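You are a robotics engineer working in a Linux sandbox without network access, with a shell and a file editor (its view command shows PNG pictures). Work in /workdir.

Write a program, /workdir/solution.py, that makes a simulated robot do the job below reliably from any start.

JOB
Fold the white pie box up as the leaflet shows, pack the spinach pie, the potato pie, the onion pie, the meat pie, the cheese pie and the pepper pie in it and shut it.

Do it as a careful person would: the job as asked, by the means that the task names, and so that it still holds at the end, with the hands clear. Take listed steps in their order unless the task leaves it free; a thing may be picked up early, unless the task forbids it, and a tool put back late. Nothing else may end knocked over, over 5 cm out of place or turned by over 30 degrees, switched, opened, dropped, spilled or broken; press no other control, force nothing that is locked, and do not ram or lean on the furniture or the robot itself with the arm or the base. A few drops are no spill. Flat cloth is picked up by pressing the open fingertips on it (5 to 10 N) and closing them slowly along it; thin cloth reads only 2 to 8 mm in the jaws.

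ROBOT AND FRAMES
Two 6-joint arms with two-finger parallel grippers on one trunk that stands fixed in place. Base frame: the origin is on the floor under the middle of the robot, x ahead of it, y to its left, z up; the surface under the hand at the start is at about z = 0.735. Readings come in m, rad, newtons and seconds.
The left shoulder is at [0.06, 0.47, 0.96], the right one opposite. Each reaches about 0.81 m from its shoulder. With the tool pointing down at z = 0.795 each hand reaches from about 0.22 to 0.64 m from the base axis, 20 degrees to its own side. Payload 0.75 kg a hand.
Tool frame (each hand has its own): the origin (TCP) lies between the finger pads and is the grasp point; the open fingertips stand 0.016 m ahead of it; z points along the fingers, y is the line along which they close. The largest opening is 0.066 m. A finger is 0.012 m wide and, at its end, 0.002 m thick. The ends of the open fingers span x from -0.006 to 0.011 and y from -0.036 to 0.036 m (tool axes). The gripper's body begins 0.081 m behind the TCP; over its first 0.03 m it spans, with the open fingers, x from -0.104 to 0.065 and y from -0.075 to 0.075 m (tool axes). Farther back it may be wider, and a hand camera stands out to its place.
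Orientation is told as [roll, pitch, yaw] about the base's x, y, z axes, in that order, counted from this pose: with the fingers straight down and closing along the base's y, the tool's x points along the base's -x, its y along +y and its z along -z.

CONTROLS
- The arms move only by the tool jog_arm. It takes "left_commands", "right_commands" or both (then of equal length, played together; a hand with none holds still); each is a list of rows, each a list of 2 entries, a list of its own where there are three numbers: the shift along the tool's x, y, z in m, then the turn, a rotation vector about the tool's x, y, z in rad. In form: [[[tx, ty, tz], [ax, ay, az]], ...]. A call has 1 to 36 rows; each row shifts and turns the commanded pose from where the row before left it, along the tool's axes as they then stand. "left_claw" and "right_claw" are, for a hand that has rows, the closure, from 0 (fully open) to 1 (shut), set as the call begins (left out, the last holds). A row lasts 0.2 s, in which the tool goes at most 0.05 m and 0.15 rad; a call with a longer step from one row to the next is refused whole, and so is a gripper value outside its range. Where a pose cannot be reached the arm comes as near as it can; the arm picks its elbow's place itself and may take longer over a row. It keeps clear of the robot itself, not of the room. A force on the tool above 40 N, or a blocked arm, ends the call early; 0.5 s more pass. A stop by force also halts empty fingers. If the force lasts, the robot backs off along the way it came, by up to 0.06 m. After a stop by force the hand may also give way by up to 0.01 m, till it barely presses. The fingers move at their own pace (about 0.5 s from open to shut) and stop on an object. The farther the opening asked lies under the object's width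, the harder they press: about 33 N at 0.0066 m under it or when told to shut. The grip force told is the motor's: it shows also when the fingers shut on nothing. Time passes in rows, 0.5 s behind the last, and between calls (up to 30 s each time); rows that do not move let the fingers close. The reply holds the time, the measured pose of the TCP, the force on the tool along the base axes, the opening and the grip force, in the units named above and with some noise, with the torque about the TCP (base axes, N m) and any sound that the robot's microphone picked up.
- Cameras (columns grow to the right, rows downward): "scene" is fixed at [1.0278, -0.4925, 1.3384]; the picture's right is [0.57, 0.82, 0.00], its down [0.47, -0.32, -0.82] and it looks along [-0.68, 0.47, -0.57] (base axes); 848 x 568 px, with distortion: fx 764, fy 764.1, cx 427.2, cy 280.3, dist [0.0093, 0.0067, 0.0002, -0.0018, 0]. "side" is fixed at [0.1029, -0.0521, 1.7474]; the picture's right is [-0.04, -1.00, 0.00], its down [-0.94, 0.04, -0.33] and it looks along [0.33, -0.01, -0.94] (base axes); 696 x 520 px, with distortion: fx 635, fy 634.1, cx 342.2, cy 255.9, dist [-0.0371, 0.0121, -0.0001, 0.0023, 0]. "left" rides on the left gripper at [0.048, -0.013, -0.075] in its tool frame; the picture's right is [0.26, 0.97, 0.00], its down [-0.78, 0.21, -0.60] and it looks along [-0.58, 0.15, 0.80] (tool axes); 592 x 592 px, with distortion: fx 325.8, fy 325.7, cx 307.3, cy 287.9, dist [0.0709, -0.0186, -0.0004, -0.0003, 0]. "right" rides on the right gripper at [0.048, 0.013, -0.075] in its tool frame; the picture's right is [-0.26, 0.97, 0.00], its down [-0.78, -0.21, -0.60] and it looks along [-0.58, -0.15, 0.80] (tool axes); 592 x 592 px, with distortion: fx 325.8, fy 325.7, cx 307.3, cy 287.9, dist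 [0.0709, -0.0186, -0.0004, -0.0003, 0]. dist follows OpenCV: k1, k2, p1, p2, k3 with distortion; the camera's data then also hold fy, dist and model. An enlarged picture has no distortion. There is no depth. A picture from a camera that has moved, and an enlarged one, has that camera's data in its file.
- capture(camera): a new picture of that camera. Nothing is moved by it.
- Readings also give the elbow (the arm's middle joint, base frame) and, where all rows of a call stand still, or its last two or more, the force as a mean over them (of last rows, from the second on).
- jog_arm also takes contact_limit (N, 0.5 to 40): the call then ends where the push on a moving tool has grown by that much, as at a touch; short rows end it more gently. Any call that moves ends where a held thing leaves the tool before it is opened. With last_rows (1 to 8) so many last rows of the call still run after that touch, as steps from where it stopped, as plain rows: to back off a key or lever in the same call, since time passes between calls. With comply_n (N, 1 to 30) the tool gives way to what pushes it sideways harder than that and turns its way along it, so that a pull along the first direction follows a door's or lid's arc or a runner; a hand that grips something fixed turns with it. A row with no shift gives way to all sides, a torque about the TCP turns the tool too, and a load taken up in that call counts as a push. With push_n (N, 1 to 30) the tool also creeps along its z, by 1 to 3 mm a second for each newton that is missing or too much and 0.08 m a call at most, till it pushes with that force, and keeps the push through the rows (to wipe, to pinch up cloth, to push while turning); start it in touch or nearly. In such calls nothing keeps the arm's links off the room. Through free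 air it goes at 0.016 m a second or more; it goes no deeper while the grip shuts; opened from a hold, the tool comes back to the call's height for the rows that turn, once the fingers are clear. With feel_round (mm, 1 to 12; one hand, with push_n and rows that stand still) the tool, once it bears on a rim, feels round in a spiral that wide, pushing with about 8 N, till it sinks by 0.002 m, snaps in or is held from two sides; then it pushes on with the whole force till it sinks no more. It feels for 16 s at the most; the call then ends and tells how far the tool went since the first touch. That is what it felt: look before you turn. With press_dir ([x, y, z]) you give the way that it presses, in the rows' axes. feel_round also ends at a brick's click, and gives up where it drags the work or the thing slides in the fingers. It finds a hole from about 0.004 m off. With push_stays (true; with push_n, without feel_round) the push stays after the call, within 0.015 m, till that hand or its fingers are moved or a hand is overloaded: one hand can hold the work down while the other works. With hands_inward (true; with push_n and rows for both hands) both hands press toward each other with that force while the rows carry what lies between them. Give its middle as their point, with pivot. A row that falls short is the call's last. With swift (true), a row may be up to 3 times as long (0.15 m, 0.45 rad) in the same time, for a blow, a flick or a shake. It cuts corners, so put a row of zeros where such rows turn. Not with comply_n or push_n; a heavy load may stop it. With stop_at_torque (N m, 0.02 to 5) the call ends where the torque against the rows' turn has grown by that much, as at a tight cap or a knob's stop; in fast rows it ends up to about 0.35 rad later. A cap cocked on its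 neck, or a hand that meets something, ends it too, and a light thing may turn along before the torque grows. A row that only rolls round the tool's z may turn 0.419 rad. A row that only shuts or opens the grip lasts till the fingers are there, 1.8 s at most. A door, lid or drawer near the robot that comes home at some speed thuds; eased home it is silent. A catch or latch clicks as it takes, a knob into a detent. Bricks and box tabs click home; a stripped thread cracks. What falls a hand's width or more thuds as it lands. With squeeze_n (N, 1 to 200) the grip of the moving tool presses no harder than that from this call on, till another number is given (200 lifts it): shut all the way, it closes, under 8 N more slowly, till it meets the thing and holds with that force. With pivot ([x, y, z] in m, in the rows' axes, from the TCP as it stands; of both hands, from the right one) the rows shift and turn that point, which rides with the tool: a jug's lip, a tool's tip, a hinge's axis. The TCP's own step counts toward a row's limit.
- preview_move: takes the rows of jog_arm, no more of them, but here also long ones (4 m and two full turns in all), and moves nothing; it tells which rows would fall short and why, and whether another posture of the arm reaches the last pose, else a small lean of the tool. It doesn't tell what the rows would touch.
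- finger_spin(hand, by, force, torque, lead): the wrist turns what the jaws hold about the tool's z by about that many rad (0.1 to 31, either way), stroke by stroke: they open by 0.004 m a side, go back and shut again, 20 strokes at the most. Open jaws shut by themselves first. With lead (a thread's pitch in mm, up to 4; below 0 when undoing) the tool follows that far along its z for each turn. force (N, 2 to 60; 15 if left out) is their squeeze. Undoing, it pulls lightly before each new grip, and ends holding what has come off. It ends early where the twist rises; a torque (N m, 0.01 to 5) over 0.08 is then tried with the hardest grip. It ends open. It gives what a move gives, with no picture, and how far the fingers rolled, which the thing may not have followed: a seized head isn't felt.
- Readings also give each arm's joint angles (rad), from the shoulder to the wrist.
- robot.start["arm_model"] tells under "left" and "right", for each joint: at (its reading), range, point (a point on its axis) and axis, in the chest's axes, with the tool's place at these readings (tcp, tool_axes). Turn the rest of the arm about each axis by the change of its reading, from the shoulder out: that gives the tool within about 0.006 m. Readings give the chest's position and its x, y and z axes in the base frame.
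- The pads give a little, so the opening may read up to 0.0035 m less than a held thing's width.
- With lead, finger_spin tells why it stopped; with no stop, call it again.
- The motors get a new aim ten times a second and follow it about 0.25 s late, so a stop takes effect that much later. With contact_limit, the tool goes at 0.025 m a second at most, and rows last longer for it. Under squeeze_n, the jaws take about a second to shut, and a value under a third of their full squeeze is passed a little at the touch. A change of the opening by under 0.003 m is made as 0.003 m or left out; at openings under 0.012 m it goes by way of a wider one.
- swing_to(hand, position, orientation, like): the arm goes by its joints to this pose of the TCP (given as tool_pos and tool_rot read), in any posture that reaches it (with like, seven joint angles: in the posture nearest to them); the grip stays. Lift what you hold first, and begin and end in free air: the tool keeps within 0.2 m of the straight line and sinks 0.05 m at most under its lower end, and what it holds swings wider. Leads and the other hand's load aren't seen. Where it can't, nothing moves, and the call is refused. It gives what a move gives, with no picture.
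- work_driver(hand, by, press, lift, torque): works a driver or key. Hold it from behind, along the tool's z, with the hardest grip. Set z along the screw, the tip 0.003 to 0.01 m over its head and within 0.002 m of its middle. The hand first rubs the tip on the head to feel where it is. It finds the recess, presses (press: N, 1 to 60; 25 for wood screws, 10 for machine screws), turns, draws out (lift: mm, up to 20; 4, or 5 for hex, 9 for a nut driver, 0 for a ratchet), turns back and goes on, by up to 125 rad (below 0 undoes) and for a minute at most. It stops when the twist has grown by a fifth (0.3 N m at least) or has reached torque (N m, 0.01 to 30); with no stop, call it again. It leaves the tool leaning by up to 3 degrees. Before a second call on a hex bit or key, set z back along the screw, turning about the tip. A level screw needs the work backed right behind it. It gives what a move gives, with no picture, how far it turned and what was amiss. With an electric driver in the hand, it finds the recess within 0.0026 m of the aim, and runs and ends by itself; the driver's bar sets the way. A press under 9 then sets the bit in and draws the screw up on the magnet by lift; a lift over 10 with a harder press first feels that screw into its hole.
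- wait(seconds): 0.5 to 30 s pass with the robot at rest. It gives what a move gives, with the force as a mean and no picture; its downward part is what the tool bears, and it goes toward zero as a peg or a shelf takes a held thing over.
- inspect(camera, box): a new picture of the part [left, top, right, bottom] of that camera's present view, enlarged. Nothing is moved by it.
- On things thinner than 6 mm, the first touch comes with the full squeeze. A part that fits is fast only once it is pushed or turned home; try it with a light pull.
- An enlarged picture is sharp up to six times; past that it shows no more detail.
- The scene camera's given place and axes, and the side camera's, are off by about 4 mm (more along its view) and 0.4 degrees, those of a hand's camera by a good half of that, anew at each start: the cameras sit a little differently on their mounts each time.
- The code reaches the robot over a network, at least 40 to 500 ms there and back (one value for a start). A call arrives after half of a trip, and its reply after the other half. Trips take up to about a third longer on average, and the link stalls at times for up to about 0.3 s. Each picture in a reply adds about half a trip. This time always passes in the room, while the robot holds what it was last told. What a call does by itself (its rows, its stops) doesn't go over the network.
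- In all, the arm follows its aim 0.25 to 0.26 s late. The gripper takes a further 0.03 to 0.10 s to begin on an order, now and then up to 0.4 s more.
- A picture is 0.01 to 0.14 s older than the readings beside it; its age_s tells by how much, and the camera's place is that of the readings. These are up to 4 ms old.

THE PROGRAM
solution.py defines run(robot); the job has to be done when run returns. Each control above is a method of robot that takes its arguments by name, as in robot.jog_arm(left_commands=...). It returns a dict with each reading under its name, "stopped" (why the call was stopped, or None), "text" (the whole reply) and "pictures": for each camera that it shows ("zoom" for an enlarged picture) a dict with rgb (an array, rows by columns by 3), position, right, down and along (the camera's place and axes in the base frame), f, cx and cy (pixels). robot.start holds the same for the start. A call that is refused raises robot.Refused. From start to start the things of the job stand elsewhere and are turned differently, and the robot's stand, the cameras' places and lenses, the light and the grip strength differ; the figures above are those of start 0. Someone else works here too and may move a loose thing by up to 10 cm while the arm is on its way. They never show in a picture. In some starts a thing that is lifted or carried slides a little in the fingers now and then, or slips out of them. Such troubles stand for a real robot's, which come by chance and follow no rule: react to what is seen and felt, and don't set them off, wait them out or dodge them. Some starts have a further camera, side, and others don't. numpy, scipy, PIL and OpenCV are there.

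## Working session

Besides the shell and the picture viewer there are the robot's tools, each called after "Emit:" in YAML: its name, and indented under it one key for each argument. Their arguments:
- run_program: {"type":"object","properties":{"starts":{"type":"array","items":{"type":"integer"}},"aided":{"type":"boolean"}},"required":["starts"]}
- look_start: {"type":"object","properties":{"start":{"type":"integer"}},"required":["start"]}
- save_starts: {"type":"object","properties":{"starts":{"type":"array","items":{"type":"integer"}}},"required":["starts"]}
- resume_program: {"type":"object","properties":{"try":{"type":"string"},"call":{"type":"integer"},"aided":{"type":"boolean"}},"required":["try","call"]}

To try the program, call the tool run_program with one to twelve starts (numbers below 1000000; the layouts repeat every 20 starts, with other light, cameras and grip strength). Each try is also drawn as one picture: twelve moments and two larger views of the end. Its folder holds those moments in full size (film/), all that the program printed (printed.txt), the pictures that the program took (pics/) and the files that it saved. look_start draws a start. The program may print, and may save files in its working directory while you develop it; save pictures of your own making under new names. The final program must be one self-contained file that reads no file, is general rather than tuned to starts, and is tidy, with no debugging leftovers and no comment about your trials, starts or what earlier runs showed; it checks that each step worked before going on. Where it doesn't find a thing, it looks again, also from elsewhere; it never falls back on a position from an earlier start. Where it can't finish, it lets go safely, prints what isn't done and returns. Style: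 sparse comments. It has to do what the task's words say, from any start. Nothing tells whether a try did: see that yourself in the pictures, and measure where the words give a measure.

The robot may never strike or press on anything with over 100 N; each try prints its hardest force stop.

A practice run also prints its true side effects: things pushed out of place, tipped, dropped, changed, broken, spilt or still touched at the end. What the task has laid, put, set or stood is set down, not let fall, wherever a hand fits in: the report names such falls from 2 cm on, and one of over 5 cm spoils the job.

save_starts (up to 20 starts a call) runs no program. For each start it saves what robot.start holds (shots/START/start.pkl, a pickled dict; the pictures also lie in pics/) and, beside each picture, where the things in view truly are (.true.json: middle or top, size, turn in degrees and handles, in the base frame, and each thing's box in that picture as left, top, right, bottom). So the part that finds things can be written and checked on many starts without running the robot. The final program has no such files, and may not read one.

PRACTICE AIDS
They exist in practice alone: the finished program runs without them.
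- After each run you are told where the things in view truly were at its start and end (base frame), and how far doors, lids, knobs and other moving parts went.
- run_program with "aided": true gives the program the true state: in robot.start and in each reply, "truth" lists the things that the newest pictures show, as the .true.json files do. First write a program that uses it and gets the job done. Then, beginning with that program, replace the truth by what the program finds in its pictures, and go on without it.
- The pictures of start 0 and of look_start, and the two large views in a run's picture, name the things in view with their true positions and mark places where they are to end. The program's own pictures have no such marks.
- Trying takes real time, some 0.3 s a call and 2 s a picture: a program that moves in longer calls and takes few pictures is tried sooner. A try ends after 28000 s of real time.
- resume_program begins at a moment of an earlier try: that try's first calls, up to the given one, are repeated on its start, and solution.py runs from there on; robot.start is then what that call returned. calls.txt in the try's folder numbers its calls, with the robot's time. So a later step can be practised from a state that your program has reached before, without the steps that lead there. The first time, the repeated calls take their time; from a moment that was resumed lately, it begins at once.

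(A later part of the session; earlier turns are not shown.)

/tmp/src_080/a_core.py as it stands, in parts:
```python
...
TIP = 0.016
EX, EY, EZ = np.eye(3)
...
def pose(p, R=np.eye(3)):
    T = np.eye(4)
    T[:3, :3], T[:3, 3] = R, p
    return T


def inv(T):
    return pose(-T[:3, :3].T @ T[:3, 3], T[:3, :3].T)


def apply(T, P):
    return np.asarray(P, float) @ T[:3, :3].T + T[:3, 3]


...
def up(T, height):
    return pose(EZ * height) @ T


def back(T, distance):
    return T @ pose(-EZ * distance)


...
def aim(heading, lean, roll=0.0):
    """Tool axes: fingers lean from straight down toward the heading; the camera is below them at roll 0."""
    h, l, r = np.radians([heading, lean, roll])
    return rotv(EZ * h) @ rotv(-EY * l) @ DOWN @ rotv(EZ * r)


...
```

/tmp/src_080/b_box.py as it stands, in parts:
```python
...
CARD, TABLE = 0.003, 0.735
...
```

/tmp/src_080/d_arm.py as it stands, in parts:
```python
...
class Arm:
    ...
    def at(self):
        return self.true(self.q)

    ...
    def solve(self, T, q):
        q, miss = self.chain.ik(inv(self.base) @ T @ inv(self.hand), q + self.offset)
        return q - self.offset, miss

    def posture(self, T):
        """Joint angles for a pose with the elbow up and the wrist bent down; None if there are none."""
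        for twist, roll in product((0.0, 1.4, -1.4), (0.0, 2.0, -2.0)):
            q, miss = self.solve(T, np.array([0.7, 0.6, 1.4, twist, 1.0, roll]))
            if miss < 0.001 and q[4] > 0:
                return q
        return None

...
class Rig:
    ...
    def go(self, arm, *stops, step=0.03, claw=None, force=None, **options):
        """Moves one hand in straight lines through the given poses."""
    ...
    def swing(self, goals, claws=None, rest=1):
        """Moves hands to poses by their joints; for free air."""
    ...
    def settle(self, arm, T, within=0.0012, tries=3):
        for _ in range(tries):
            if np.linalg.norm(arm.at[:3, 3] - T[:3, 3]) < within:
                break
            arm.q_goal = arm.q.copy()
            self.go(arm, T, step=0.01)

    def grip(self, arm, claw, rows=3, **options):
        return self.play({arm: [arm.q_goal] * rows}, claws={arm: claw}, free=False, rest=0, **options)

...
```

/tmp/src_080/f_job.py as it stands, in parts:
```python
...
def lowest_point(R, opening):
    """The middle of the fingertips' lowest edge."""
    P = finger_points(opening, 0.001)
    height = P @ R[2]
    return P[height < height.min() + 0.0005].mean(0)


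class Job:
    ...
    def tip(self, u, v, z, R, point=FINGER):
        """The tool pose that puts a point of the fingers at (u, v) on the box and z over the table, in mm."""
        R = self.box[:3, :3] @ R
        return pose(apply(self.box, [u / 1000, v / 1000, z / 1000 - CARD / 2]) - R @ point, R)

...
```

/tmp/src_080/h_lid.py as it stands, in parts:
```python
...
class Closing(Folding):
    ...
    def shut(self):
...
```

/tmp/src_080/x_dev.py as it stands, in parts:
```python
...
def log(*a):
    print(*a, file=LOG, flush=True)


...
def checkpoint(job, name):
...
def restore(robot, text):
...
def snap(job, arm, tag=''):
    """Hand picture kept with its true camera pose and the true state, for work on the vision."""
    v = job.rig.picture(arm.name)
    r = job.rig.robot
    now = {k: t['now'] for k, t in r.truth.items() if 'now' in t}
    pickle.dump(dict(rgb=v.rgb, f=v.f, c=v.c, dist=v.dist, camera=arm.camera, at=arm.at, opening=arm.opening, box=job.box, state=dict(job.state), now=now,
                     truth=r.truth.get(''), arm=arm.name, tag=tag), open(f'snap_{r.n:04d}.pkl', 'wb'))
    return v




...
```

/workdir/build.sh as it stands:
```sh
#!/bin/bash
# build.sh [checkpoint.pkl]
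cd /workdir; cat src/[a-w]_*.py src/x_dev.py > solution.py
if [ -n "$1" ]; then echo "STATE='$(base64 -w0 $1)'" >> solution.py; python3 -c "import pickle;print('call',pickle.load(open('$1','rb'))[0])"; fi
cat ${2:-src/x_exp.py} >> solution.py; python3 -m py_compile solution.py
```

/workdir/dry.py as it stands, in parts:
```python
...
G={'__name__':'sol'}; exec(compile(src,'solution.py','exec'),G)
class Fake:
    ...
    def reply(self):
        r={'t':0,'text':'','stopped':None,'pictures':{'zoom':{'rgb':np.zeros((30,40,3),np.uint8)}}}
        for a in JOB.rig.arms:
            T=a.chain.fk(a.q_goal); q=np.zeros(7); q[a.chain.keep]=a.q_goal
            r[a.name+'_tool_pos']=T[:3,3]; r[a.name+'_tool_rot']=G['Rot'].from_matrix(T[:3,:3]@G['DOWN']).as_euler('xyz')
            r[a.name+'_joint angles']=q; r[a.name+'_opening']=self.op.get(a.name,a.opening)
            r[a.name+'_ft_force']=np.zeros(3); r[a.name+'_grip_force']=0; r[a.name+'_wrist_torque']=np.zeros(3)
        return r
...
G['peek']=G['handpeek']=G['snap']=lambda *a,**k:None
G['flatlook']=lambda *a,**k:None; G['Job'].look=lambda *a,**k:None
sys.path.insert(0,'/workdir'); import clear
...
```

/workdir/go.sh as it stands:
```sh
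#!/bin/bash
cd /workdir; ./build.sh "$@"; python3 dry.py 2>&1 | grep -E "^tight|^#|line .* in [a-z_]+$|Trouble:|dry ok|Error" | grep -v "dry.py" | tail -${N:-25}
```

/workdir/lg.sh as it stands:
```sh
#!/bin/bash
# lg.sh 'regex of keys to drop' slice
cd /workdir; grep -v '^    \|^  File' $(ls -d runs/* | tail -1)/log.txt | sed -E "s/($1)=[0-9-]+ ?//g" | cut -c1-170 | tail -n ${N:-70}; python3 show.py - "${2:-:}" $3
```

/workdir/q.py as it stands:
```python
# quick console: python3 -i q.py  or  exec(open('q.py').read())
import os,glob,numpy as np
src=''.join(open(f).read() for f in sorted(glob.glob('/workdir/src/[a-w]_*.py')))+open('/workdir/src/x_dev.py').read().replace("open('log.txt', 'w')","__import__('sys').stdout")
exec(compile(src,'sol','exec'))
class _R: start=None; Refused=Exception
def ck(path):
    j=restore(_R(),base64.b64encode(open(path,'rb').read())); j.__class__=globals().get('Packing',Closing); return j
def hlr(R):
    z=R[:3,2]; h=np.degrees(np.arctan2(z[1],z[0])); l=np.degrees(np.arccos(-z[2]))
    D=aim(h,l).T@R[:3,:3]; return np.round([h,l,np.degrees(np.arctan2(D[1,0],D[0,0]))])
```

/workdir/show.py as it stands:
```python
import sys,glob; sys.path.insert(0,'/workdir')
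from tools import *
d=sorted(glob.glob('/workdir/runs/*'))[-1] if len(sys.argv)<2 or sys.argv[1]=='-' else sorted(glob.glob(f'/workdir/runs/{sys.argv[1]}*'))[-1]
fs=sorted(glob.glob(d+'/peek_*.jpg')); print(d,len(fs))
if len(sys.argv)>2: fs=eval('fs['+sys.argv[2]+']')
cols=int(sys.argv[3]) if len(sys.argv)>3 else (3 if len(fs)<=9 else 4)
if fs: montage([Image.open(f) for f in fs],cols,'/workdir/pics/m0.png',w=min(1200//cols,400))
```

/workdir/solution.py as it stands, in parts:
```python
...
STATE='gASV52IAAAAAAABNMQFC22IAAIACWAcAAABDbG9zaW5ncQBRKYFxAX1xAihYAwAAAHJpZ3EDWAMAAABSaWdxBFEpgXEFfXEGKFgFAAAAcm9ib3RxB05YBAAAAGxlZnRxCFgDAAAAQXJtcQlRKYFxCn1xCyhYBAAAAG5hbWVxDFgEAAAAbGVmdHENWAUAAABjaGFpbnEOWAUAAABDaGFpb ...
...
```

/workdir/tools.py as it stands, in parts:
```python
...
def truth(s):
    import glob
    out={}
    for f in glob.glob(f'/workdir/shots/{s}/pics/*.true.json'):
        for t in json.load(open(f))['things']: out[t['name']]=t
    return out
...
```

```bash
cd /workdir && cat > src/i_pack.py <<'E'


# Each pie's number of corners, its width between the jaws and its place (u, v) in the box, in mm.
PIES = {'spinach': (3, 49, (-35, -52)), 'potato': (3, 49, (35, 2)), 'onion': (3, 49, (-35, 55)),
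        'meat': (4, 44, (35, -52)), 'cheese': (4, 44, (-35, 2)), 'pepper': (4, 44, (35, 56))}
PIE_GRIP = np.array([0.0031, 0.0, TIP - 0.005])
PIE_WAIST = 0.012


class Packing(Closing):
    def pie_grasp(self, name, pie):
        """Heading and lean with which the right hand reaches both the pie and its place."""
        corners, _, slot = PIES[name]
        arm, options = self.right, []
        step = 60 if corners == 3 else 90
        for lean, turn in product((8, 14, 20, 26, 32), range(0, 360, step)):
            heading = (pie[3] + turn + 140) % 360 - 140
            poses = [self.pie_pose(pie, heading, lean), self.slot_pose(slot, lean)]
            wrists = [apply(T, -0.2 * EZ) - arm.chain.point[0] for T in poses]
            reach = max(np.hypot(*w[:2]) for w in wrists)
            options.append((max(0, reach - 0.55) * 2000 + lean + abs(heading - 50) / 8, heading, lean))
        return min(options)[1:]

    def pie_pose(self, pie, heading, lean):
        R = aim(heading, lean)
        return pose(pie[:3] + EZ * PIE_WAIST - R @ PIE_GRIP, R)

    def slot_pose(self, slot, lean):
        return self.tip(*slot, (CARD + PIE_WAIST) * 1000 + 1, aim(90, lean), PIE_GRIP)

    def pack(self, name):
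        rig, arm = self.rig, self.right
        _, width, slot = PIES[name]
        pie = self.pies[name]
        heading, lean = self.pie_grasp(name, pie)
        rig.swing({arm: back(self.pie_pose(pie, heading, lean), 0.075)}, claws={arm: 0})
        pie = self.find_pie(name)
        T = self.pie_pose(pie, heading, lean)
        rig.go(arm, back(T, 0.03), T, step=0.012)
        rig.settle(arm, T)
        rig.grip(arm, 1, squeeze_n=3, rows=7)
        log(name, round(heading), lean, 'opening', arm.opening, rig.reply['right_grip_force'], (arm.at[:3, 3] - T[:3, 3]) * 1000)
        piepeek(self, name, 'gripped')
        goal = self.slot_pose(slot, lean)
        rig.go(arm, up(T, 0.015), step=0.008, rest=0, free=False)
        rig.go(arm, up(T, 0.058), up(goal, 0.06), step=0.02)
        piepeek(self, name, f'carried {arm.opening}')
        self.look(arm, 'carrying')
        goal = self.slot_pose(slot, lean)
        rig.go(arm, up(goal, 0.06), up(goal, 0.015), step=0.015, rest=0)
        rig.go(arm, goal, step=0.005)
        piepeek(self, name, 'down')
        rig.grip(arm, 1 - (width + 10) / 66, squeeze_n=200)
        rig.go(arm, up(goal, 0.03), up(goal, 0.07), step=0.015)
        piepeek(self, name, 'off')
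E
cat >> src/x_dev.py <<'E'


def truepie(job, name):
    t = job.rig.robot.truth[name + ' pie']
    return np.array([*t['centre'][:2], t['foot_top_z'][0], t['yaw']])


def piepeek(job, name, tag):
    r = job.rig.robot
    snap(job, job.right, name + ' ' + tag)
    t = r.truth.get(name + ' pie')
    if t and t['n'] == r.n:
        c = np.array(t['centre'])
        log('@', r.n, name, tag, 'in hand', (apply(inv(job.right.at), c) - PIE_GRIP) * 1000, 'box', apply(inv(job.box), c) * 1000, 'yaw', t['yaw'], 'tilt', t['tilt'])


def _find_pie(job, name):
    snap(job, job.right, name)
    return truepie(job, name)


Packing.find_pie = _find_pie
E
python3 - <<'E'
s=open('/workdir/src/x_dev.py').read()
s=s.replace("truth=r.truth.get(''), arm=arm.name, tag=tag), open(f'snap_{r.n:04d}.pkl', 'wb'))","truth=r.truth.get(''), arm=arm.name, tag=tag, all=r.truth, n=r.n), open(f'snap_{r.n:04d}.pkl', 'wb'))\n    im = v.rgb.copy(); cv2.putText(im, f'{r.n} {tag}', (5, 22), 0, 0.7, (0, 255, 0), 2); Image.fromarray(im).save(f'peek_{r.n:04d}.jpg', quality=88)")
open('/workdir/src/x_dev.py','w').write(s)
s=open('/workdir/dry.py').read()
s=s.replace("G['flatlook']=","G['piepeek']=lambda *a:None; G['Packing'].find_pie=lambda j,n:j.pies[n]\nG['flatlook']=")
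open('/workdir/dry.py','w').write(s)
E
cat > src/x_exp.py <<'E'


def experiment(robot):
    job = self = restore(robot, STATE); job.__class__ = Packing; rig = job.rig
    self.pies = {k: np.array([x / 1000, y / 1000, .739, a]) for k, (x, y, a) in dict(spinach=(407, -229, -99), potato=(487, -234, -90), onion=(567, -239, -81), meat=(406, -310, -99), cheese=(486, -314, -90), pepper=(566, -319, -81)).items()}
    for name in PIES:
        self.pack(name)
    checkpoint(self, 'm')
E
./go.sh runs/078_start13/ck_j.pkl
```

```text
call 305
tight pack:1139 experiment:1388 {'rtray': -17}
tight pack:1143 experiment:1388 {'rtray': -12}
tight pack:1144 experiment:1388 {'rtray': 10}
tight pack:1137 experiment:1388 {'rtray': -17}
tight pack:1139 experiment:1388 {'rtray': -17}
tight pack:1143 experiment:1388 {'rtray': -13}
tight pack:1144 experiment:1388 {'rtray': 9}
tight pack:1137 experiment:1388 {'rtray': -17}
tight pack:1139 experiment:1388 {'rtray': -17}
tight pack:1143 experiment:1388 {'rtray': -13}
tight pack:1144 experiment:1388 {'rtray': 9}
tight pack:1137 experiment:1388 {'rtray': -17}
tight pack:1139 experiment:1388 {'rtray': -17}
tight pack:1143 experiment:1388 {'rtray': -12}
tight pack:1144 experiment:1388 {'rtray': 10}
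tight pack:1137 experiment:1388 {'rtray': -17}
tight pack:1139 experiment:1388 {'rtray': -17}
tight pack:1143 experiment:1388 {'rtray': -12}
tight pack:1144 experiment:1388 {'rtray': 10}
tight pack:1134 experiment:1388 {'rsing': 6}
tight pack:1137 experiment:1388 {'rtray': -17, 'rsing': -1}
tight pack:1139 experiment:1388 {'rtray': -17, 'rsing': -1}
tight pack:1143 experiment:1388 {'rtray': -13, 'rsing': 1}
tight pack:1144 experiment:1388 {'rtray': 9, 'rsing': 5}
dry ok 54 calls 398 rows
```

```bash
cd /workdir && python3 - <<'E'
exec(open('q.py').read())
j=ck('runs/078_start13/ck_j.pkl'); a=j.right
np.set_printoptions(precision=2)
print(a.chain.range, a.offset)
for slot in ((35,56),(-35,55),(35,2),(35,-52)):
  for lean in (8,14,20,26,32):
    print(slot,lean,a.posture(j.slot_pose(slot,lean)))
for lean in (8,14,20,26,32):
  for h in (-81,9,99): print(lean,h,a.posture(j.pie_pose(np.array([.566,-.319,.739,0]),h,lean)))
E
```

```text
[[-3.05  3.05]
 [-1.82  1.22]
 [ 0.03  3.11]
 [-3.05  3.05]
 [-1.83  2.2 ]
 [-3.05  3.05]] [ 0.    0.   -0.   -0.01  0.02  0.05]
(35, 56) 8 None
(35, 56) 14 [ 0.91  1.12  0.73  0.17  1.08 -0.73]
(35, 56) 20 [ 0.88  1.04  0.91  0.27  0.9  -0.82]
(35, 56) 26 [ 0.86  0.98  1.05  0.4   0.76 -0.95]
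(35, 56) 32 [ 0.84  0.95  1.16  0.59  0.64 -1.13]
(-35, 55) 8 [ 1.03  1.01  0.94  0.08  1.05 -0.58]
(-35, 55) 14 [ 1.01  0.94  1.1   0.16  0.88 -0.65]
(-35, 55) 20 [ 0.99  0.88  1.23  0.27  0.72 -0.76]
(-35, 55) 26 [ 0.97  0.85  1.34  0.43  0.59 -0.91]
(-35, 55) 32 [ 0.95  0.82  1.43  0.66  0.48 -1.15]
(35, 2) 8 [ 0.87  0.98  0.99  0.11  1.04 -0.75]
(35, 2) 14 [ 0.85  0.92  1.13  0.2   0.89 -0.84]
(35, 2) 20 [ 0.82  0.88  1.24  0.33  0.76 -0.96]
(35, 2) 26 [ 0.8   0.85  1.34  0.5   0.65 -1.13]
(35, 2) 32 [ 0.77  0.83  1.42  0.72  0.57 -1.35]
(35, -52) 8 [ 0.81  0.83  1.29  0.12  0.89 -0.84]
(35, -52) 14 [ 0.78  0.79  1.39  0.24  0.77 -0.95]
(35, -52) 20 [ 0.75  0.76  1.48  0.4   0.66 -1.1 ]
(35, -52) 26 [ 0.72  0.74  1.55  0.6   0.58 -1.31]
(35, -52) 32 [ 0.69  0.73  1.62  0.85  0.53 -1.57]
8 -81 [ 0.34  0.88  1.2  -0.14  1.08  1.77]
8 9 [ 0.3   0.78  1.4  -0.02  0.81  0.11]
8 99 [ 0.24  0.85  1.26  0.17  1.   -1.62]
14 -81 [ 0.38  0.9   1.17 -0.25  1.12  1.86]
14 9 [ 0.3   0.73  1.52 -0.05  0.64  0.14]
14 99 [ 0.2   0.85  1.27  0.3   1.01 -1.73]
20 -81 [ 0.42  0.93  1.13 -0.35  1.18  1.93]
20 9 [ 0.31  0.69  1.63 -0.11  0.46  0.2 ]
20 99 [ 0.16  0.86  1.27  0.42  1.02 -1.83]
26 -81 [ 0.45  0.96  1.09 -0.44  1.24  1.99]
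26 9 [ 0.32  0.66  1.72 -0.23  0.3   0.33]
26 99 [ 0.12  0.88  1.27  0.53  1.05 -1.93]
32 -81 [ 0.49  1.01  1.04 -0.53  1.32  2.04]
32 9 [ 0.33  0.64  1.81 -0.6   0.14  0.7 ]
32 99 [ 0.08  0.9   1.26  0.64  1.09 -2.02]
```

```bash
cd /workdir && python3 - <<'E'
s=open('src/i_pack.py').read()
a=s.index("        arm, options = self.right, []"); b=s.index("    def pie_pose")
s=s[:a]+'''        arm, options = self.right, []

        def strain(T):
            q, miss = arm.solve(T, np.array([0.5, 0.8, 1.3, 0.0, 0.9, 0.0]))
            return 1e4 * miss + 200 * max(0, q[1] - 1.05) + 100 * max(0, 0.45 - q[4]) + 4 * abs(q[5] + 0.8)
        for lean in (8, 14, 20, 26):
            placing = strain(self.slot_pose(slot, lean)) + lean
            for turn in range(0, 360, 60 if corners == 3 else 90):
                heading = (pie[3] + turn + 180) % 360 - 180
                if -50 < heading < 140:
                    options.append((placing + strain(self.pie_pose(pie, heading, lean)), heading, lean))
        return min(options)[1:]

'''+s[b:]
open('src/i_pack.py','w').write(s)
E
./go.sh runs/078_start13/ck_j.pkl | grep -v "{'rtray': [-0-9]*}"
```

```text
call 305
tight pack:1140 experiment:1391 {'rtray': -17, 'rstand': 8}
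tight pack:1142 experiment:1391 {'rtray': -17, 'rstand': 8}
tight pack:1146 experiment:1391 {'rtray': -12, 'rstand': 11}
dry ok 54 calls 388 rows
```

Emit:
resume_program:
  try: "078_start13"
  call: 305
  aided: true

```text
start 13: the program ran to its end; ended at 695 s after 103 calls; force stops 0; side effects: spinach pie broken; spinach pie was dropped, not set down; spinach pie was let fall 6 cm into its place; picture: runs/081_start13/film.png
truly, at the start (base frame, m): white pie box middle [0.437, 0.024, 0.736], turned -1.0 degrees; spinach pie middle [0.407, -0.229, 0.75], turned -99.0 degrees; white pie box inside top [0.437, 0.026, 0.738], turned -1.0 degrees; potato pie middle [0.487, -0.234, 0.75], turned -90.0 degrees; onion pie middle [0.567, -0.239, 0.75], turned -81.0 degrees; meat pie middle [0.406, -0.31, 0.75], turned -99.0 degrees; cheese pie middle [0.486, -0.314, 0.75], turned -90.0 degrees; pepper pie middle [0.566, -0.319, 0.75], turned -81.0 degrees; pierced wind cover middle [0.432, -0.455, 0.77], turned -90.0 degrees; baking tray middle [0.488, -0.274, 0.739], turned -93.0 degrees; bowl grommet middle [0.337, -0.45, 0.755], turned -90.0 degrees; brass shaft sleeve middle [0.332, -0.53, 0.775], turned -90.0 degrees; clay pipe bowl middle [0.412, -0.555, 0.772], turned -90.0 degrees; white pie box inner wall middle [0.433, -0.143, 0.736], turned to 0.0 degrees (shut 90.0, open 0.0); white pie box left side middle [0.323, 0.027, 0.736], turned to 0.0 degrees (shut 90.0, open 0.0); white pie box wall top middle [0.433, -0.119, 0.736], turned to 0.0 degrees (shut 90.0, open 0.0)
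truly, at the end (base frame, m): white pie box middle [0.388, -0.015, 0.736], turned -2.0 degrees; spinach pie middle [0.376, -0.065, 0.748], turned -96.0 degrees; white pie box inside top [0.388, -0.013, 0.738], turned -2.0 degrees; potato pie middle [0.423, -0.014, 0.749], turned -94.0 degrees; onion pie middle [0.564, -0.239, 0.75], turned -78.0 degrees; meat pie middle [0.425, -0.064, 0.749], turned -94.0 degrees; cheese pie middle [0.354, -0.011, 0.749], turned -92.0 degrees; pepper pie middle [0.425, 0.043, 0.749], turned -91.0 degrees; white pie box lid flap middle [0.397, 0.255, 0.891], turned to 70.0 degrees (shut 90.0, open 0.0); white pie box right back ear middle [0.459, 0.072, 0.758], turned to 98.4 degrees (shut 90.0, open 0.0); white pie box back wall middle [0.392, 0.099, 0.75], turned to 38.2 degrees (shut 90.0, open 0.0); white pie box right side middle [0.48, -0.018, 0.758], turned to 88.6 degrees (shut 90.0, open 0.0); white pie box lid middle [0.395, 0.188, 0.819], turned to -0.6 degrees (shut 90.0, open 0.0); white pie box left back ear middle [0.324, 0.08, 0.759], turned to 91.0 degrees (shut 90.0, open 0.0); white pie box right lid wing middle [0.479, 0.178, 0.834], turned to 101.3 degrees (shut 90.0, open 0.0); white pie box left lid wing middle [0.309, 0.183, 0.834], turned to 95.4 degrees (shut 90.0, open 0.0)
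truly, parts that move: white pie box inner wall turns from 90 (shut) to 0 (open) degrees: 0 at the start, 0 to 99.6 on the way, 99.6 at the end; white pie box left side turns from 90 (shut) to 0 (open) degrees: 0 at the start, 0 to 88.5 on the way, 88.5 at the end; white pie box wall top turns from 90 (shut) to 0 (open) degrees: 0 at the start, 0 to 79.3 on the way, 79.3 at the end; white pie box lid flap turns from 90 (shut) to 0 (open) degrees: 70.1 at the start, 70 to 70.1 on the way, 70 at the end; white pie box front wall turns from 90 (shut) to 0 (open) degrees: 89.4 at the start, 89.4 to 89.4 on the way, 89.4 at the end; white pie box right side turns from 90 (shut) to 0 (open) degrees: 88.6 at the start, 88.6 to 88.6 on the way, 88.6 at the end; white pie box lid turns from 90 (shut) to 0 (open) degrees: -0.5 at the start, -0.6 to -0.5 on the way, -0.6 at the end; white pie box right lid wing turns from 90 (shut) to 0 (open) degrees: 101.3 at the start, 101.3 to 101.3 on the way, 101.3 at the end
```

```bash
cd /workdir && ./lg.sh 'front|top|inner|ear.|heel.|wing.|side.|lip' '0:12' 4
```

```text
spinach 81 8 opening 0.0447 4.3 [-0.9  0.3  0.5]
@ 313 spinach gripped in hand [ 0.3 -1.   1.5] box [  28.  -213.1   13.5] yaw -99.0 tilt 0
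@ 316 spinach carried 0.0389 in hand [-0.8  0.4  5.3] box [-35.  -53.3  67.5] yaw -95.0 tilt 11
look 317 carrying x=387.0 y=-15.0 yaw=-2.1 back=52 0
stopped: stopped in row 4 (right hand): the held thing left the tool; the commanded pose is now the measured one
@ 321 spinach down in hand [ -0.6 -10.9  12.6] box [-23.3 -45.9  10.5] yaw -93.0 tilt 3
@ 324 spinach off in hand [  5.2 -40.8  69. ] box [  4.8 -46.9  11.5] yaw -93.0 tilt 3
potato 90 8 opening 0.0444 7.7 [-1.1 -0.5  0.2]
@ 331 potato gripped in hand [-1.4 -1.2  1.4] box [  34.  -239.9   13.5] yaw -92.0 tilt 0
@ 334 potato carried 0.0423 in hand [-2.  -0.1  1.7] box [39.   1.5 75.5] yaw -95.0 tilt 1
look 335 carrying x=388.0 y=-15.0 yaw=-2.1 back=38 0
@ 338 potato down in hand [-1.2 -0.4  1.5] box [34.9  2.3 12.5] yaw -94.0 tilt 0
@ 341 potato off in hand [ 9.6  1.8 72.3] box [34.9  2.3 12.5] yaw -94.0 tilt 0
onion 39 8 opening 0.0455 2.1 [-0.1  0.4 -0.4]
@ 347 onion gripped in hand [0.8 5.3 0.5] box [ 183.1 -213.3   13.5] yaw -82.0 tilt 0
stopped: stopped in row 2 (right hand): the held thing left the tool; the commanded pose is now the measured one
@ 351 onion carried 0.0 in hand [ 274.7 -213.5   30.1] box [ 184.3 -217.3   13.5] yaw -78.0 tilt 0
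look 352 carrying x=388.0 y=-15.0 yaw=-2.1 back=38 0
@ 355 onion down in hand [ 268.3 -220.   -35.3] box [ 184.3 -217.3   13.5] yaw -78.0 tilt 0
@ 358 onion off in hand [ 280.4 -219.9   31.1] box [ 184.3 -217.3   13.5] yaw -78.0 tilt 0
meat 81 8 opening 0.0426 1.5 [1.8 0.1 0.6]
@ 366 meat gripped in hand [ 0.1 -1.1  1.6] box [  32.  -294.    13.5] yaw -98.0 tilt 0
@ 369 meat carried 0.0391 in hand [-0.8  0.   1.5] box [ 36.  -52.7  73.5] yaw -91.0 tilt 1
look 370 carrying x=388.0 y=-15.0 yaw=-2.1 back=38 0
@ 373 meat down in hand [-0.5 -0.3  0.4] box [ 36.8 -48.7  20.5] yaw -92.0 tilt 3
@ 376 meat off in hand [ 3.2 -4.3 66.6] box [ 38.8 -47.6  12.5] yaw -94.0 tilt 0
cheese 90 8 opening 0.0403 5.6 [ 0.6 -0.6 -0.5]
@ 382 cheese gripped in hand [-0.6 -1.4  0.6] box [ 111.1 -295.    13.5] yaw -89.0 tilt 0
@ 385 cheese carried 0.0391 in hand [-1.  -0.4  1.1] box [-31.1   0.8  69.5] yaw -91.0 tilt 1
look 386 carrying x=388.0 y=-15.0 yaw=-2.1 back=38 0
@ 389 cheese down in hand [-1.  -0.5  0.9] box [-34.1   2.7  13.5] yaw -92.0 tilt 0
@ 392 cheese off in hand [ 9.7 -1.8 70.7] box [-34.1   2.7  12.5] yaw -92.0 tilt 0
pepper 99 20 opening 0.0426 1.6 [ 0.6 -0.  -0. ]
@ 398 pepper gripped in hand [-0.4 -1.6  1.2] box [ 191.2 -296.    13.5] yaw -80.0 tilt 0
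@ 401 pepper carried 0.0391 in hand [-1.   0.9  1.8] box [37.  55.4 70.5] yaw -91.0 tilt 1
look 402 carrying x=388.0 y=-15.0 yaw=-2.1 back=38 0
@ 405 pepper down in hand [-0.5  0.4  1.6] box [34.8 58.3 14.5] yaw -91.0 tilt 1
@ 408 pepper off in hand [22.6 -1.2 69.9] box [34.8 59.3 12.5] yaw -91.0 tilt 0
CHECKPOINT m 408
/workdir/runs/081_start13 36
```

View /workdir/pics/m0.png

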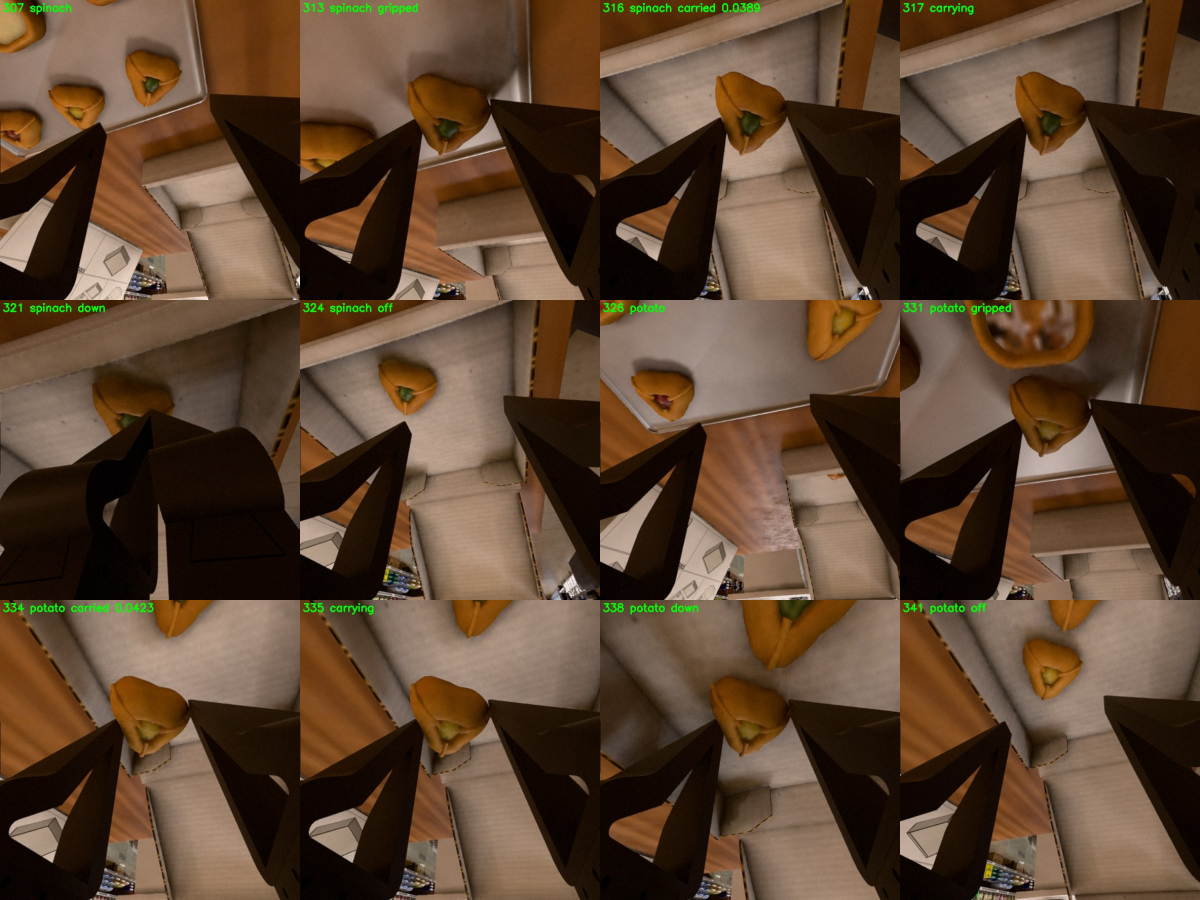

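```bash
cd /workdir && python3 - <<'E'
s=open('src/i_pack.py').read()
s=s.replace('''PIE_GRIP = np.array([0.0031, 0.0, TIP - 0.005])
PIE_WAIST = 0.012
''','''PIE_GRIP = np.array([0.0031, 0.0, TIP - 0.005])
''')
s=s.replace('''        R = aim(heading, lean)
        return pose(pie[:3] + EZ * PIE_WAIST - R @ PIE_GRIP, R)
''','''        R = aim(heading, lean)
        T = pose(pie[:3] - R @ PIE_GRIP, R)
        return up(T, pie[2] + 0.001 - apply(T, lowest_point(R, 0.05))[2])
''')
s=s.replace('''        return self.tip(*slot, (CARD + PIE_WAIST) * 1000 + 1, aim(90, lean), PIE_GRIP)
''','''        return self.pie_pose(apply(self.box, np.r_[slot, 2.5] / 1000), self.state['yaw'] + 90, lean)
''')
s=s.replace("        self.look(arm, 'carrying')\n","        if arm.opening < 0.03:\n            return\n        self.look(arm, 'carrying')\n")
s=s.replace("piepeek(self, name, 'down')","piepeek(self, name, f'down {arm.opening}')")
s=s.replace("squeeze_n=3, rows=7)","squeeze_n=3, rows=8)")
open('src/i_pack.py','w').write(s)
E
./go.sh runs/078_start13/ck_j.pkl | grep -v "{'rtray': [-0-9]*}"; cp -r runs/081_start13 /tmp/r081; python3 show.py 081 '12:' 6
```

```text
call 305
tight pack:1140 experiment:1393 {'rtray': -17, 'rstand': 5}
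tight pack:1142 experiment:1393 {'rtray': -17, 'rstand': 5}
tight pack:1146 experiment:1393 {'rtray': -17, 'rstand': 8}
dry ok 30 calls 290 rows
/workdir/runs/081_start13 36
```

View /workdir/pics/m0.png

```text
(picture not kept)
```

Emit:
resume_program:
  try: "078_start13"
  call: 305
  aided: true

```text
start 13: the program ran to its end; ended at 692 s after 96 calls; force stops 0; side effects: none; picture: runs/082_start13/film.png
truly, at the start (base frame, m): white pie box middle [0.437, 0.024, 0.736], turned -1.0 degrees; spinach pie middle [0.407, -0.229, 0.75], turned -99.0 degrees; white pie box inside top [0.437, 0.026, 0.738], turned -1.0 degrees; potato pie middle [0.487, -0.234, 0.75], turned -90.0 degrees; onion pie middle [0.567, -0.239, 0.75], turned -81.0 degrees; meat pie middle [0.406, -0.31, 0.75], turned -99.0 degrees; cheese pie middle [0.486, -0.314, 0.75], turned -90.0 degrees; pepper pie middle [0.566, -0.319, 0.75], turned -81.0 degrees; pierced wind cover middle [0.432, -0.455, 0.77], turned -90.0 degrees; baking tray middle [0.488, -0.274, 0.739], turned -93.0 degrees; bowl grommet middle [0.337, -0.45, 0.755], turned -90.0 degrees; brass shaft sleeve middle [0.332, -0.53, 0.775], turned -90.0 degrees; clay pipe bowl middle [0.412, -0.555, 0.772], turned -90.0 degrees; white pie box inner wall middle [0.433, -0.143, 0.736], turned to 0.0 degrees (shut 90.0, open 0.0); white pie box left side middle [0.323, 0.027, 0.736], turned to 0.0 degrees (shut 90.0, open 0.0); white pie box wall top middle [0.433, -0.119, 0.736], turned to 0.0 degrees (shut 90.0, open 0.0)
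truly, at the end (base frame, m): white pie box middle [0.387, -0.016, 0.736], turned -2.0 degrees; spinach pie middle [0.348, -0.067, 0.749], turned -93.0 degrees; white pie box inside top [0.387, -0.014, 0.738], turned -2.0 degrees; potato pie middle [0.421, -0.014, 0.749], turned -94.0 degrees; onion pie middle [0.348, 0.034, 0.749], turned -32.0 degrees; meat pie middle [0.419, -0.067, 0.749], turned -92.0 degrees; cheese pie middle [0.35, -0.012, 0.749], turned -92.0 degrees; pepper pie middle [0.423, 0.04, 0.749], turned -92.0 degrees; white pie box lid flap middle [0.396, 0.254, 0.891], turned to 70.1 degrees (shut 90.0, open 0.0); white pie box right back ear middle [0.458, 0.071, 0.758], turned to 98.4 degrees (shut 90.0, open 0.0); white pie box back wall middle [0.391, 0.097, 0.75], turned to 38.1 degrees (shut 90.0, open 0.0); white pie box right side middle [0.479, -0.019, 0.758], turned to 88.6 degrees (shut 90.0, open 0.0); white pie box lid middle [0.394, 0.187, 0.819], turned to -0.5 degrees (shut 90.0, open 0.0); white pie box left back ear middle [0.322, 0.079, 0.759], turned to 91.0 degrees (shut 90.0, open 0.0); white pie box right lid wing middle [0.477, 0.176, 0.834], turned to 101.3 degrees (shut 90.0, open 0.0); white pie box left lid wing middle [0.308, 0.182, 0.834], turned to 95.4 degrees (shut 90.0, open 0.0)
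truly, parts that move: white pie box inner wall turns from 90 (shut) to 0 (open) degrees: 0 at the start, 0 to 99.6 on the way, 99.6 at the end; white pie box left side turns from 90 (shut) to 0 (open) degrees: 0 at the start, 0 to 88.5 on the way, 88.5 at the end; white pie box wall top turns from 90 (shut) to 0 (open) degrees: 0 at the start, 0 to 79.3 on the way, 79.3 at the end; white pie box lid flap turns from 90 (shut) to 0 (open) degrees: 70.1 at the start, 70.1 to 70.1 on the way, 70.1 at the end; white pie box front wall turns from 90 (shut) to 0 (open) degrees: 89.4 at the start, 89.4 to 89.4 on the way, 89.4 at the end; white pie box right side turns from 90 (shut) to 0 (open) degrees: 88.6 at the start, 88.6 to 88.6 on the way, 88.6 at the end; white pie box lid turns from 90 (shut) to 0 (open) degrees: -0.5 at the start, -0.5 to -0.5 on the way, -0.5 at the end; white pie box right lid wing turns from 90 (shut) to 0 (open) degrees: 101.3 at the start, 101.3 to 101.3 on the way, 101.3 at the end
```

```bash
cd /workdir && ./lg.sh 'front|top|inner|ear.|heel.|wing.|side.|lip' '0:18' 6 | grep -v "off in\|^look"
```

```text
spinach 81 8 opening 0.0438 2.6 [1.1 1.1 0. ]
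@ 311 spinach gripped in hand [ 0.3 -1.  -4.4] box [  30.  -213.    13.5] yaw -99.0 tilt 0
@ 314 spinach carried 0.0386 in hand [ 0.7 -0.7 -3.2] box [-33.  -55.3  72.5] yaw -93.0 tilt 2
@ 318 spinach down 0.0386 in hand [ 0.7 -0.4 -3.2] box [-36.1 -52.4  12.5] yaw -93.0 tilt 1
potato 90 8 opening 0.0438 2.6 [2.  2.5 1.5]
@ 326 potato gripped in hand [ 1.1 -0.9 -3.1] box [  37.  -239.8   13.5] yaw -92.0 tilt 0
@ 329 potato carried 0.0389 in hand [ 1.3 -0.6 -2.4] box [34.1 -0.7 68.5] yaw -94.0 tilt 1
@ 333 potato down 0.0394 in hand [ 1.7 -0.4 -0.7] box [34.9  3.3 13.5] yaw -94.0 tilt 3
onion 39 8 opening 0.0423 8.3 [2.4 2.5 0.5]
@ 341 onion gripped in hand [ 3.5  5.2 -4.5] box [ 184.1 -213.3   13.5] yaw -81.0 tilt 0
@ 344 onion carried 0.0406 in hand [ 4.3  5.4 -3.8] box [-38.8  48.6  69.5] yaw -31.0 tilt 1
@ 348 onion down 0.0406 in hand [ 4.  6. -4.] box [-40.9  49.5  12.5] yaw -32.0 tilt 0
meat 81 8 opening 0.0371 4.1 [-0.6 -1.3  0.2]
@ 358 meat gripped in hand [-3.1 -1.3 -3.8] box [  31.  -292.    13.5] yaw -99.0 tilt 0
@ 361 meat carried 0.0371 in hand [-2.5 -0.2 -3.9] box [ 35.  -52.7  74.5] yaw -92.0 tilt 1
@ 365 meat down 0.0371 in hand [-2.  -0.5 -2.5] box [ 33.9 -49.8  12.5] yaw -92.0 tilt 1
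cheese 90 8 opening 0.0423 7.8 [-0.6 -1.4 -0.7]
@ 376 cheese gripped in hand [-2.1 -1.6 -4.9] box [ 111.1 -294.    13.5] yaw -89.0 tilt 0
@ 379 cheese carried 0.0391 in hand [-1.5  0.3 -4.7] box [-34.1   0.7  73.5] yaw -92.0 tilt 0
@ 383 cheese down 0.0391 in hand [-1.9  0.2 -4.7] box [-38.1   1.6  12.5] yaw -92.0 tilt 0
pepper 99 20 opening 0.0409 5.9 [ 1.9  0.6 -0.6]
@ 391 pepper gripped in hand [-1.6 -1.1 -3.9] box [ 193.2 -295.    13.5] yaw -80.0 tilt 0
@ 394 pepper carried 0.0394 in hand [-1.3  0.5 -2.4] box [35.  55.3 73.5] yaw -92.0 tilt 4
@ 398 pepper down 0.0394 in hand [-1.9  0.3 -3. ] box [33.9 57.3 13.5] yaw -92.0 tilt 2
CHECKPOINT m 401
/workdir/runs/082_start13 36
```

```bash
cd /workdir
cat > src/x_exp.py <<'E'


def experiment(robot):
    job = self = restore(robot, STATE); job.__class__ = Packing; rig = job.rig
    self.shut()
E
./go.sh runs/082_start13/ck_m.pkl
```

```text
call 401
tight shut:1063 experiment:1391 {'ltab': 9}
tight shut:1064 experiment:1391 {'ltab': 9, 'rtray': 4}
tight shut:1066 experiment:1391 {'ltab': 9}
dry ok 15 calls 102 rows
```

Emit:
resume_program:
  try: "082_start13"
  call: 401
  aided: true

```text
start 13: the program ran to its end; ended at 745 s after 27 calls; force stops 0; side effects: none; picture: runs/083_start13/film.png
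truly, at the start (base frame, m): white pie box middle [0.437, 0.024, 0.736], turned -1.0 degrees; spinach pie middle [0.407, -0.229, 0.75], turned -99.0 degrees; white pie box inside top [0.437, 0.026, 0.738], turned -1.0 degrees; potato pie middle [0.487, -0.234, 0.75], turned -90.0 degrees; onion pie middle [0.567, -0.239, 0.75], turned -81.0 degrees; meat pie middle [0.406, -0.31, 0.75], turned -99.0 degrees; cheese pie middle [0.486, -0.314, 0.75], turned -90.0 degrees; pepper pie middle [0.566, -0.319, 0.75], turned -81.0 degrees; pierced wind cover middle [0.432, -0.455, 0.77], turned -90.0 degrees; baking tray middle [0.488, -0.274, 0.739], turned -93.0 degrees; bowl grommet middle [0.337, -0.45, 0.755], turned -90.0 degrees; brass shaft sleeve middle [0.332, -0.53, 0.775], turned -90.0 degrees; clay pipe bowl middle [0.412, -0.555, 0.772], turned -90.0 degrees; white pie box inner wall middle [0.433, -0.143, 0.736], turned to 0.0 degrees (shut 90.0, open 0.0); white pie box left side middle [0.323, 0.027, 0.736], turned to 0.0 degrees (shut 90.0, open 0.0); white pie box wall top middle [0.433, -0.119, 0.736], turned to 0.0 degrees (shut 90.0, open 0.0)
truly, at the end (base frame, m): white pie box middle [0.386, -0.013, 0.736], turned -1.0 degrees; spinach pie middle [0.348, -0.065, 0.749], turned -93.0 degrees; white pie box inside top [0.386, -0.011, 0.738], turned -1.0 degrees; potato pie middle [0.42, -0.011, 0.749], turned -93.0 degrees; onion pie middle [0.347, 0.038, 0.749], turned -31.0 degrees; meat pie middle [0.419, -0.064, 0.749], turned -91.0 degrees; cheese pie middle [0.35, -0.009, 0.749], turned -91.0 degrees; pepper pie middle [0.423, 0.043, 0.749], turned -91.0 degrees; white pie box wall top middle [0.384, -0.106, 0.78], turned to 79.3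 degrees (shut 90.0, open 0.0); white pie box lid middle [0.386, -0.008, 0.776], turned to 92.1 degrees (shut 90.0, open 0.0); white pie box front wall middle [0.384, -0.11, 0.758], turned to 89.4 degrees (shut 90.0, open 0.0); white pie box inner wall middle [0.384, -0.103, 0.76], turned to 99.6 degrees (shut 90.0, open 0.0); white pie box lid flap middle [0.384, -0.099, 0.756], turned to 88.2 degrees (shut 90.0, open 0.0); white pie box left front ear middle [0.319, -0.105, 0.758], turned to 89.5 degrees (shut 90.0, open 0.0); white pie box right lid wing middle [0.47, -0.012, 0.76], turned to 101.2 degrees (shut 90.0, open 0.0); white pie box right side middle [0.478, -0.015, 0.758], turned to 89.6 degrees (shut 90.0, open 0.0)
truly, parts that move: white pie box inner wall turns from 90 (shut) to 0 (open) degrees: 0 at the start, 0 to 99.6 on the way, 99.6 at the end; white pie box left side turns from 90 (shut) to 0 (open) degrees: 0 at the start, 0 to 88.5 on the way, 88.5 at the end; white pie box wall top turns from 90 (shut) to 0 (open) degrees: 0 at the start, 0 to 79.3 on the way, 79.3 at the end; white pie box lid flap turns from 90 (shut) to 0 (open) degrees: 70.1 at the start, 70 to 98.6 on the way, 88.2 at the end; white pie box front wall turns from 90 (shut) to 0 (open) degrees: 89.4 at the start, 89.4 to 89.5 on the way, 89.4 at the end; white pie box right side turns from 90 (shut) to 0 (open) degrees: 88.6 at the start, 88.6 to 89.6 on the way, 89.6 at the end; white pie box lid turns from 90 (shut) to 0 (open) degrees: -0.5 at the start, -0.6 to 92.1 on the way, 92.1 at the end; white pie box right lid wing turns from 90 (shut) to 0 (open) degrees: 101.3 at the start, 101.2 to 101.3 on the way, 101.2 at the end
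```

```bash
cd /workdir && ./lg.sh 'front|top|inner|ear.|heel.|side.' ':' 4
```

```text
[  0.2 -90.8  37.6] 0.0159
@ 406 horn lip=70 x=387.0 y=-14.0 yaw=-1.9 z 0 tilt 0
@ 409 up lip=70 lid=62 wing+=101 wing-=95 x=387.0 y=-14.0 yaw=-1.9 z 0 tilt 0
@ 411 rocked 0.0107 lip=84 lid=60 wing+=101 x=387.0 y=-16.0 yaw=-2.1 z 0 tilt 0
@ 413 lid 76 lip=98 lid=76 wing+=101 x=387.0 y=-16.0 yaw=-2.1 z 0 tilt 0
@ 415 lid 82 lip=99 lid=77 wing+=101 x=387.0 y=-16.0 yaw=-2.1 z 0 tilt 0
@ 418 lid 87 lip=93 lid=86 wing+=101 x=388.0 y=-13.0 yaw=-1.1 z 0 tilt 0
CHECKPOINT k 418
@ 421 horn off lip=90 lid=89 wing+=101 x=388.0 y=-14.0 yaw=-1.1 z 0 tilt 0
@ 423 pressed lip=89 lid=92 wing+=101 x=386.0 y=-12.0 yaw=-1.1 z 0 tilt 0
CHECKPOINT l 423
@ 426 off lip=88 lid=92 wing+=101 x=386.0 y=-13.0 yaw=-1.1 z 0 tilt 0
@ 428 later lip=88 lid=92 wing+=101 x=386.0 y=-13.0 yaw=-1.1 z 0 tilt 0
/workdir/runs/083_start13 10
```

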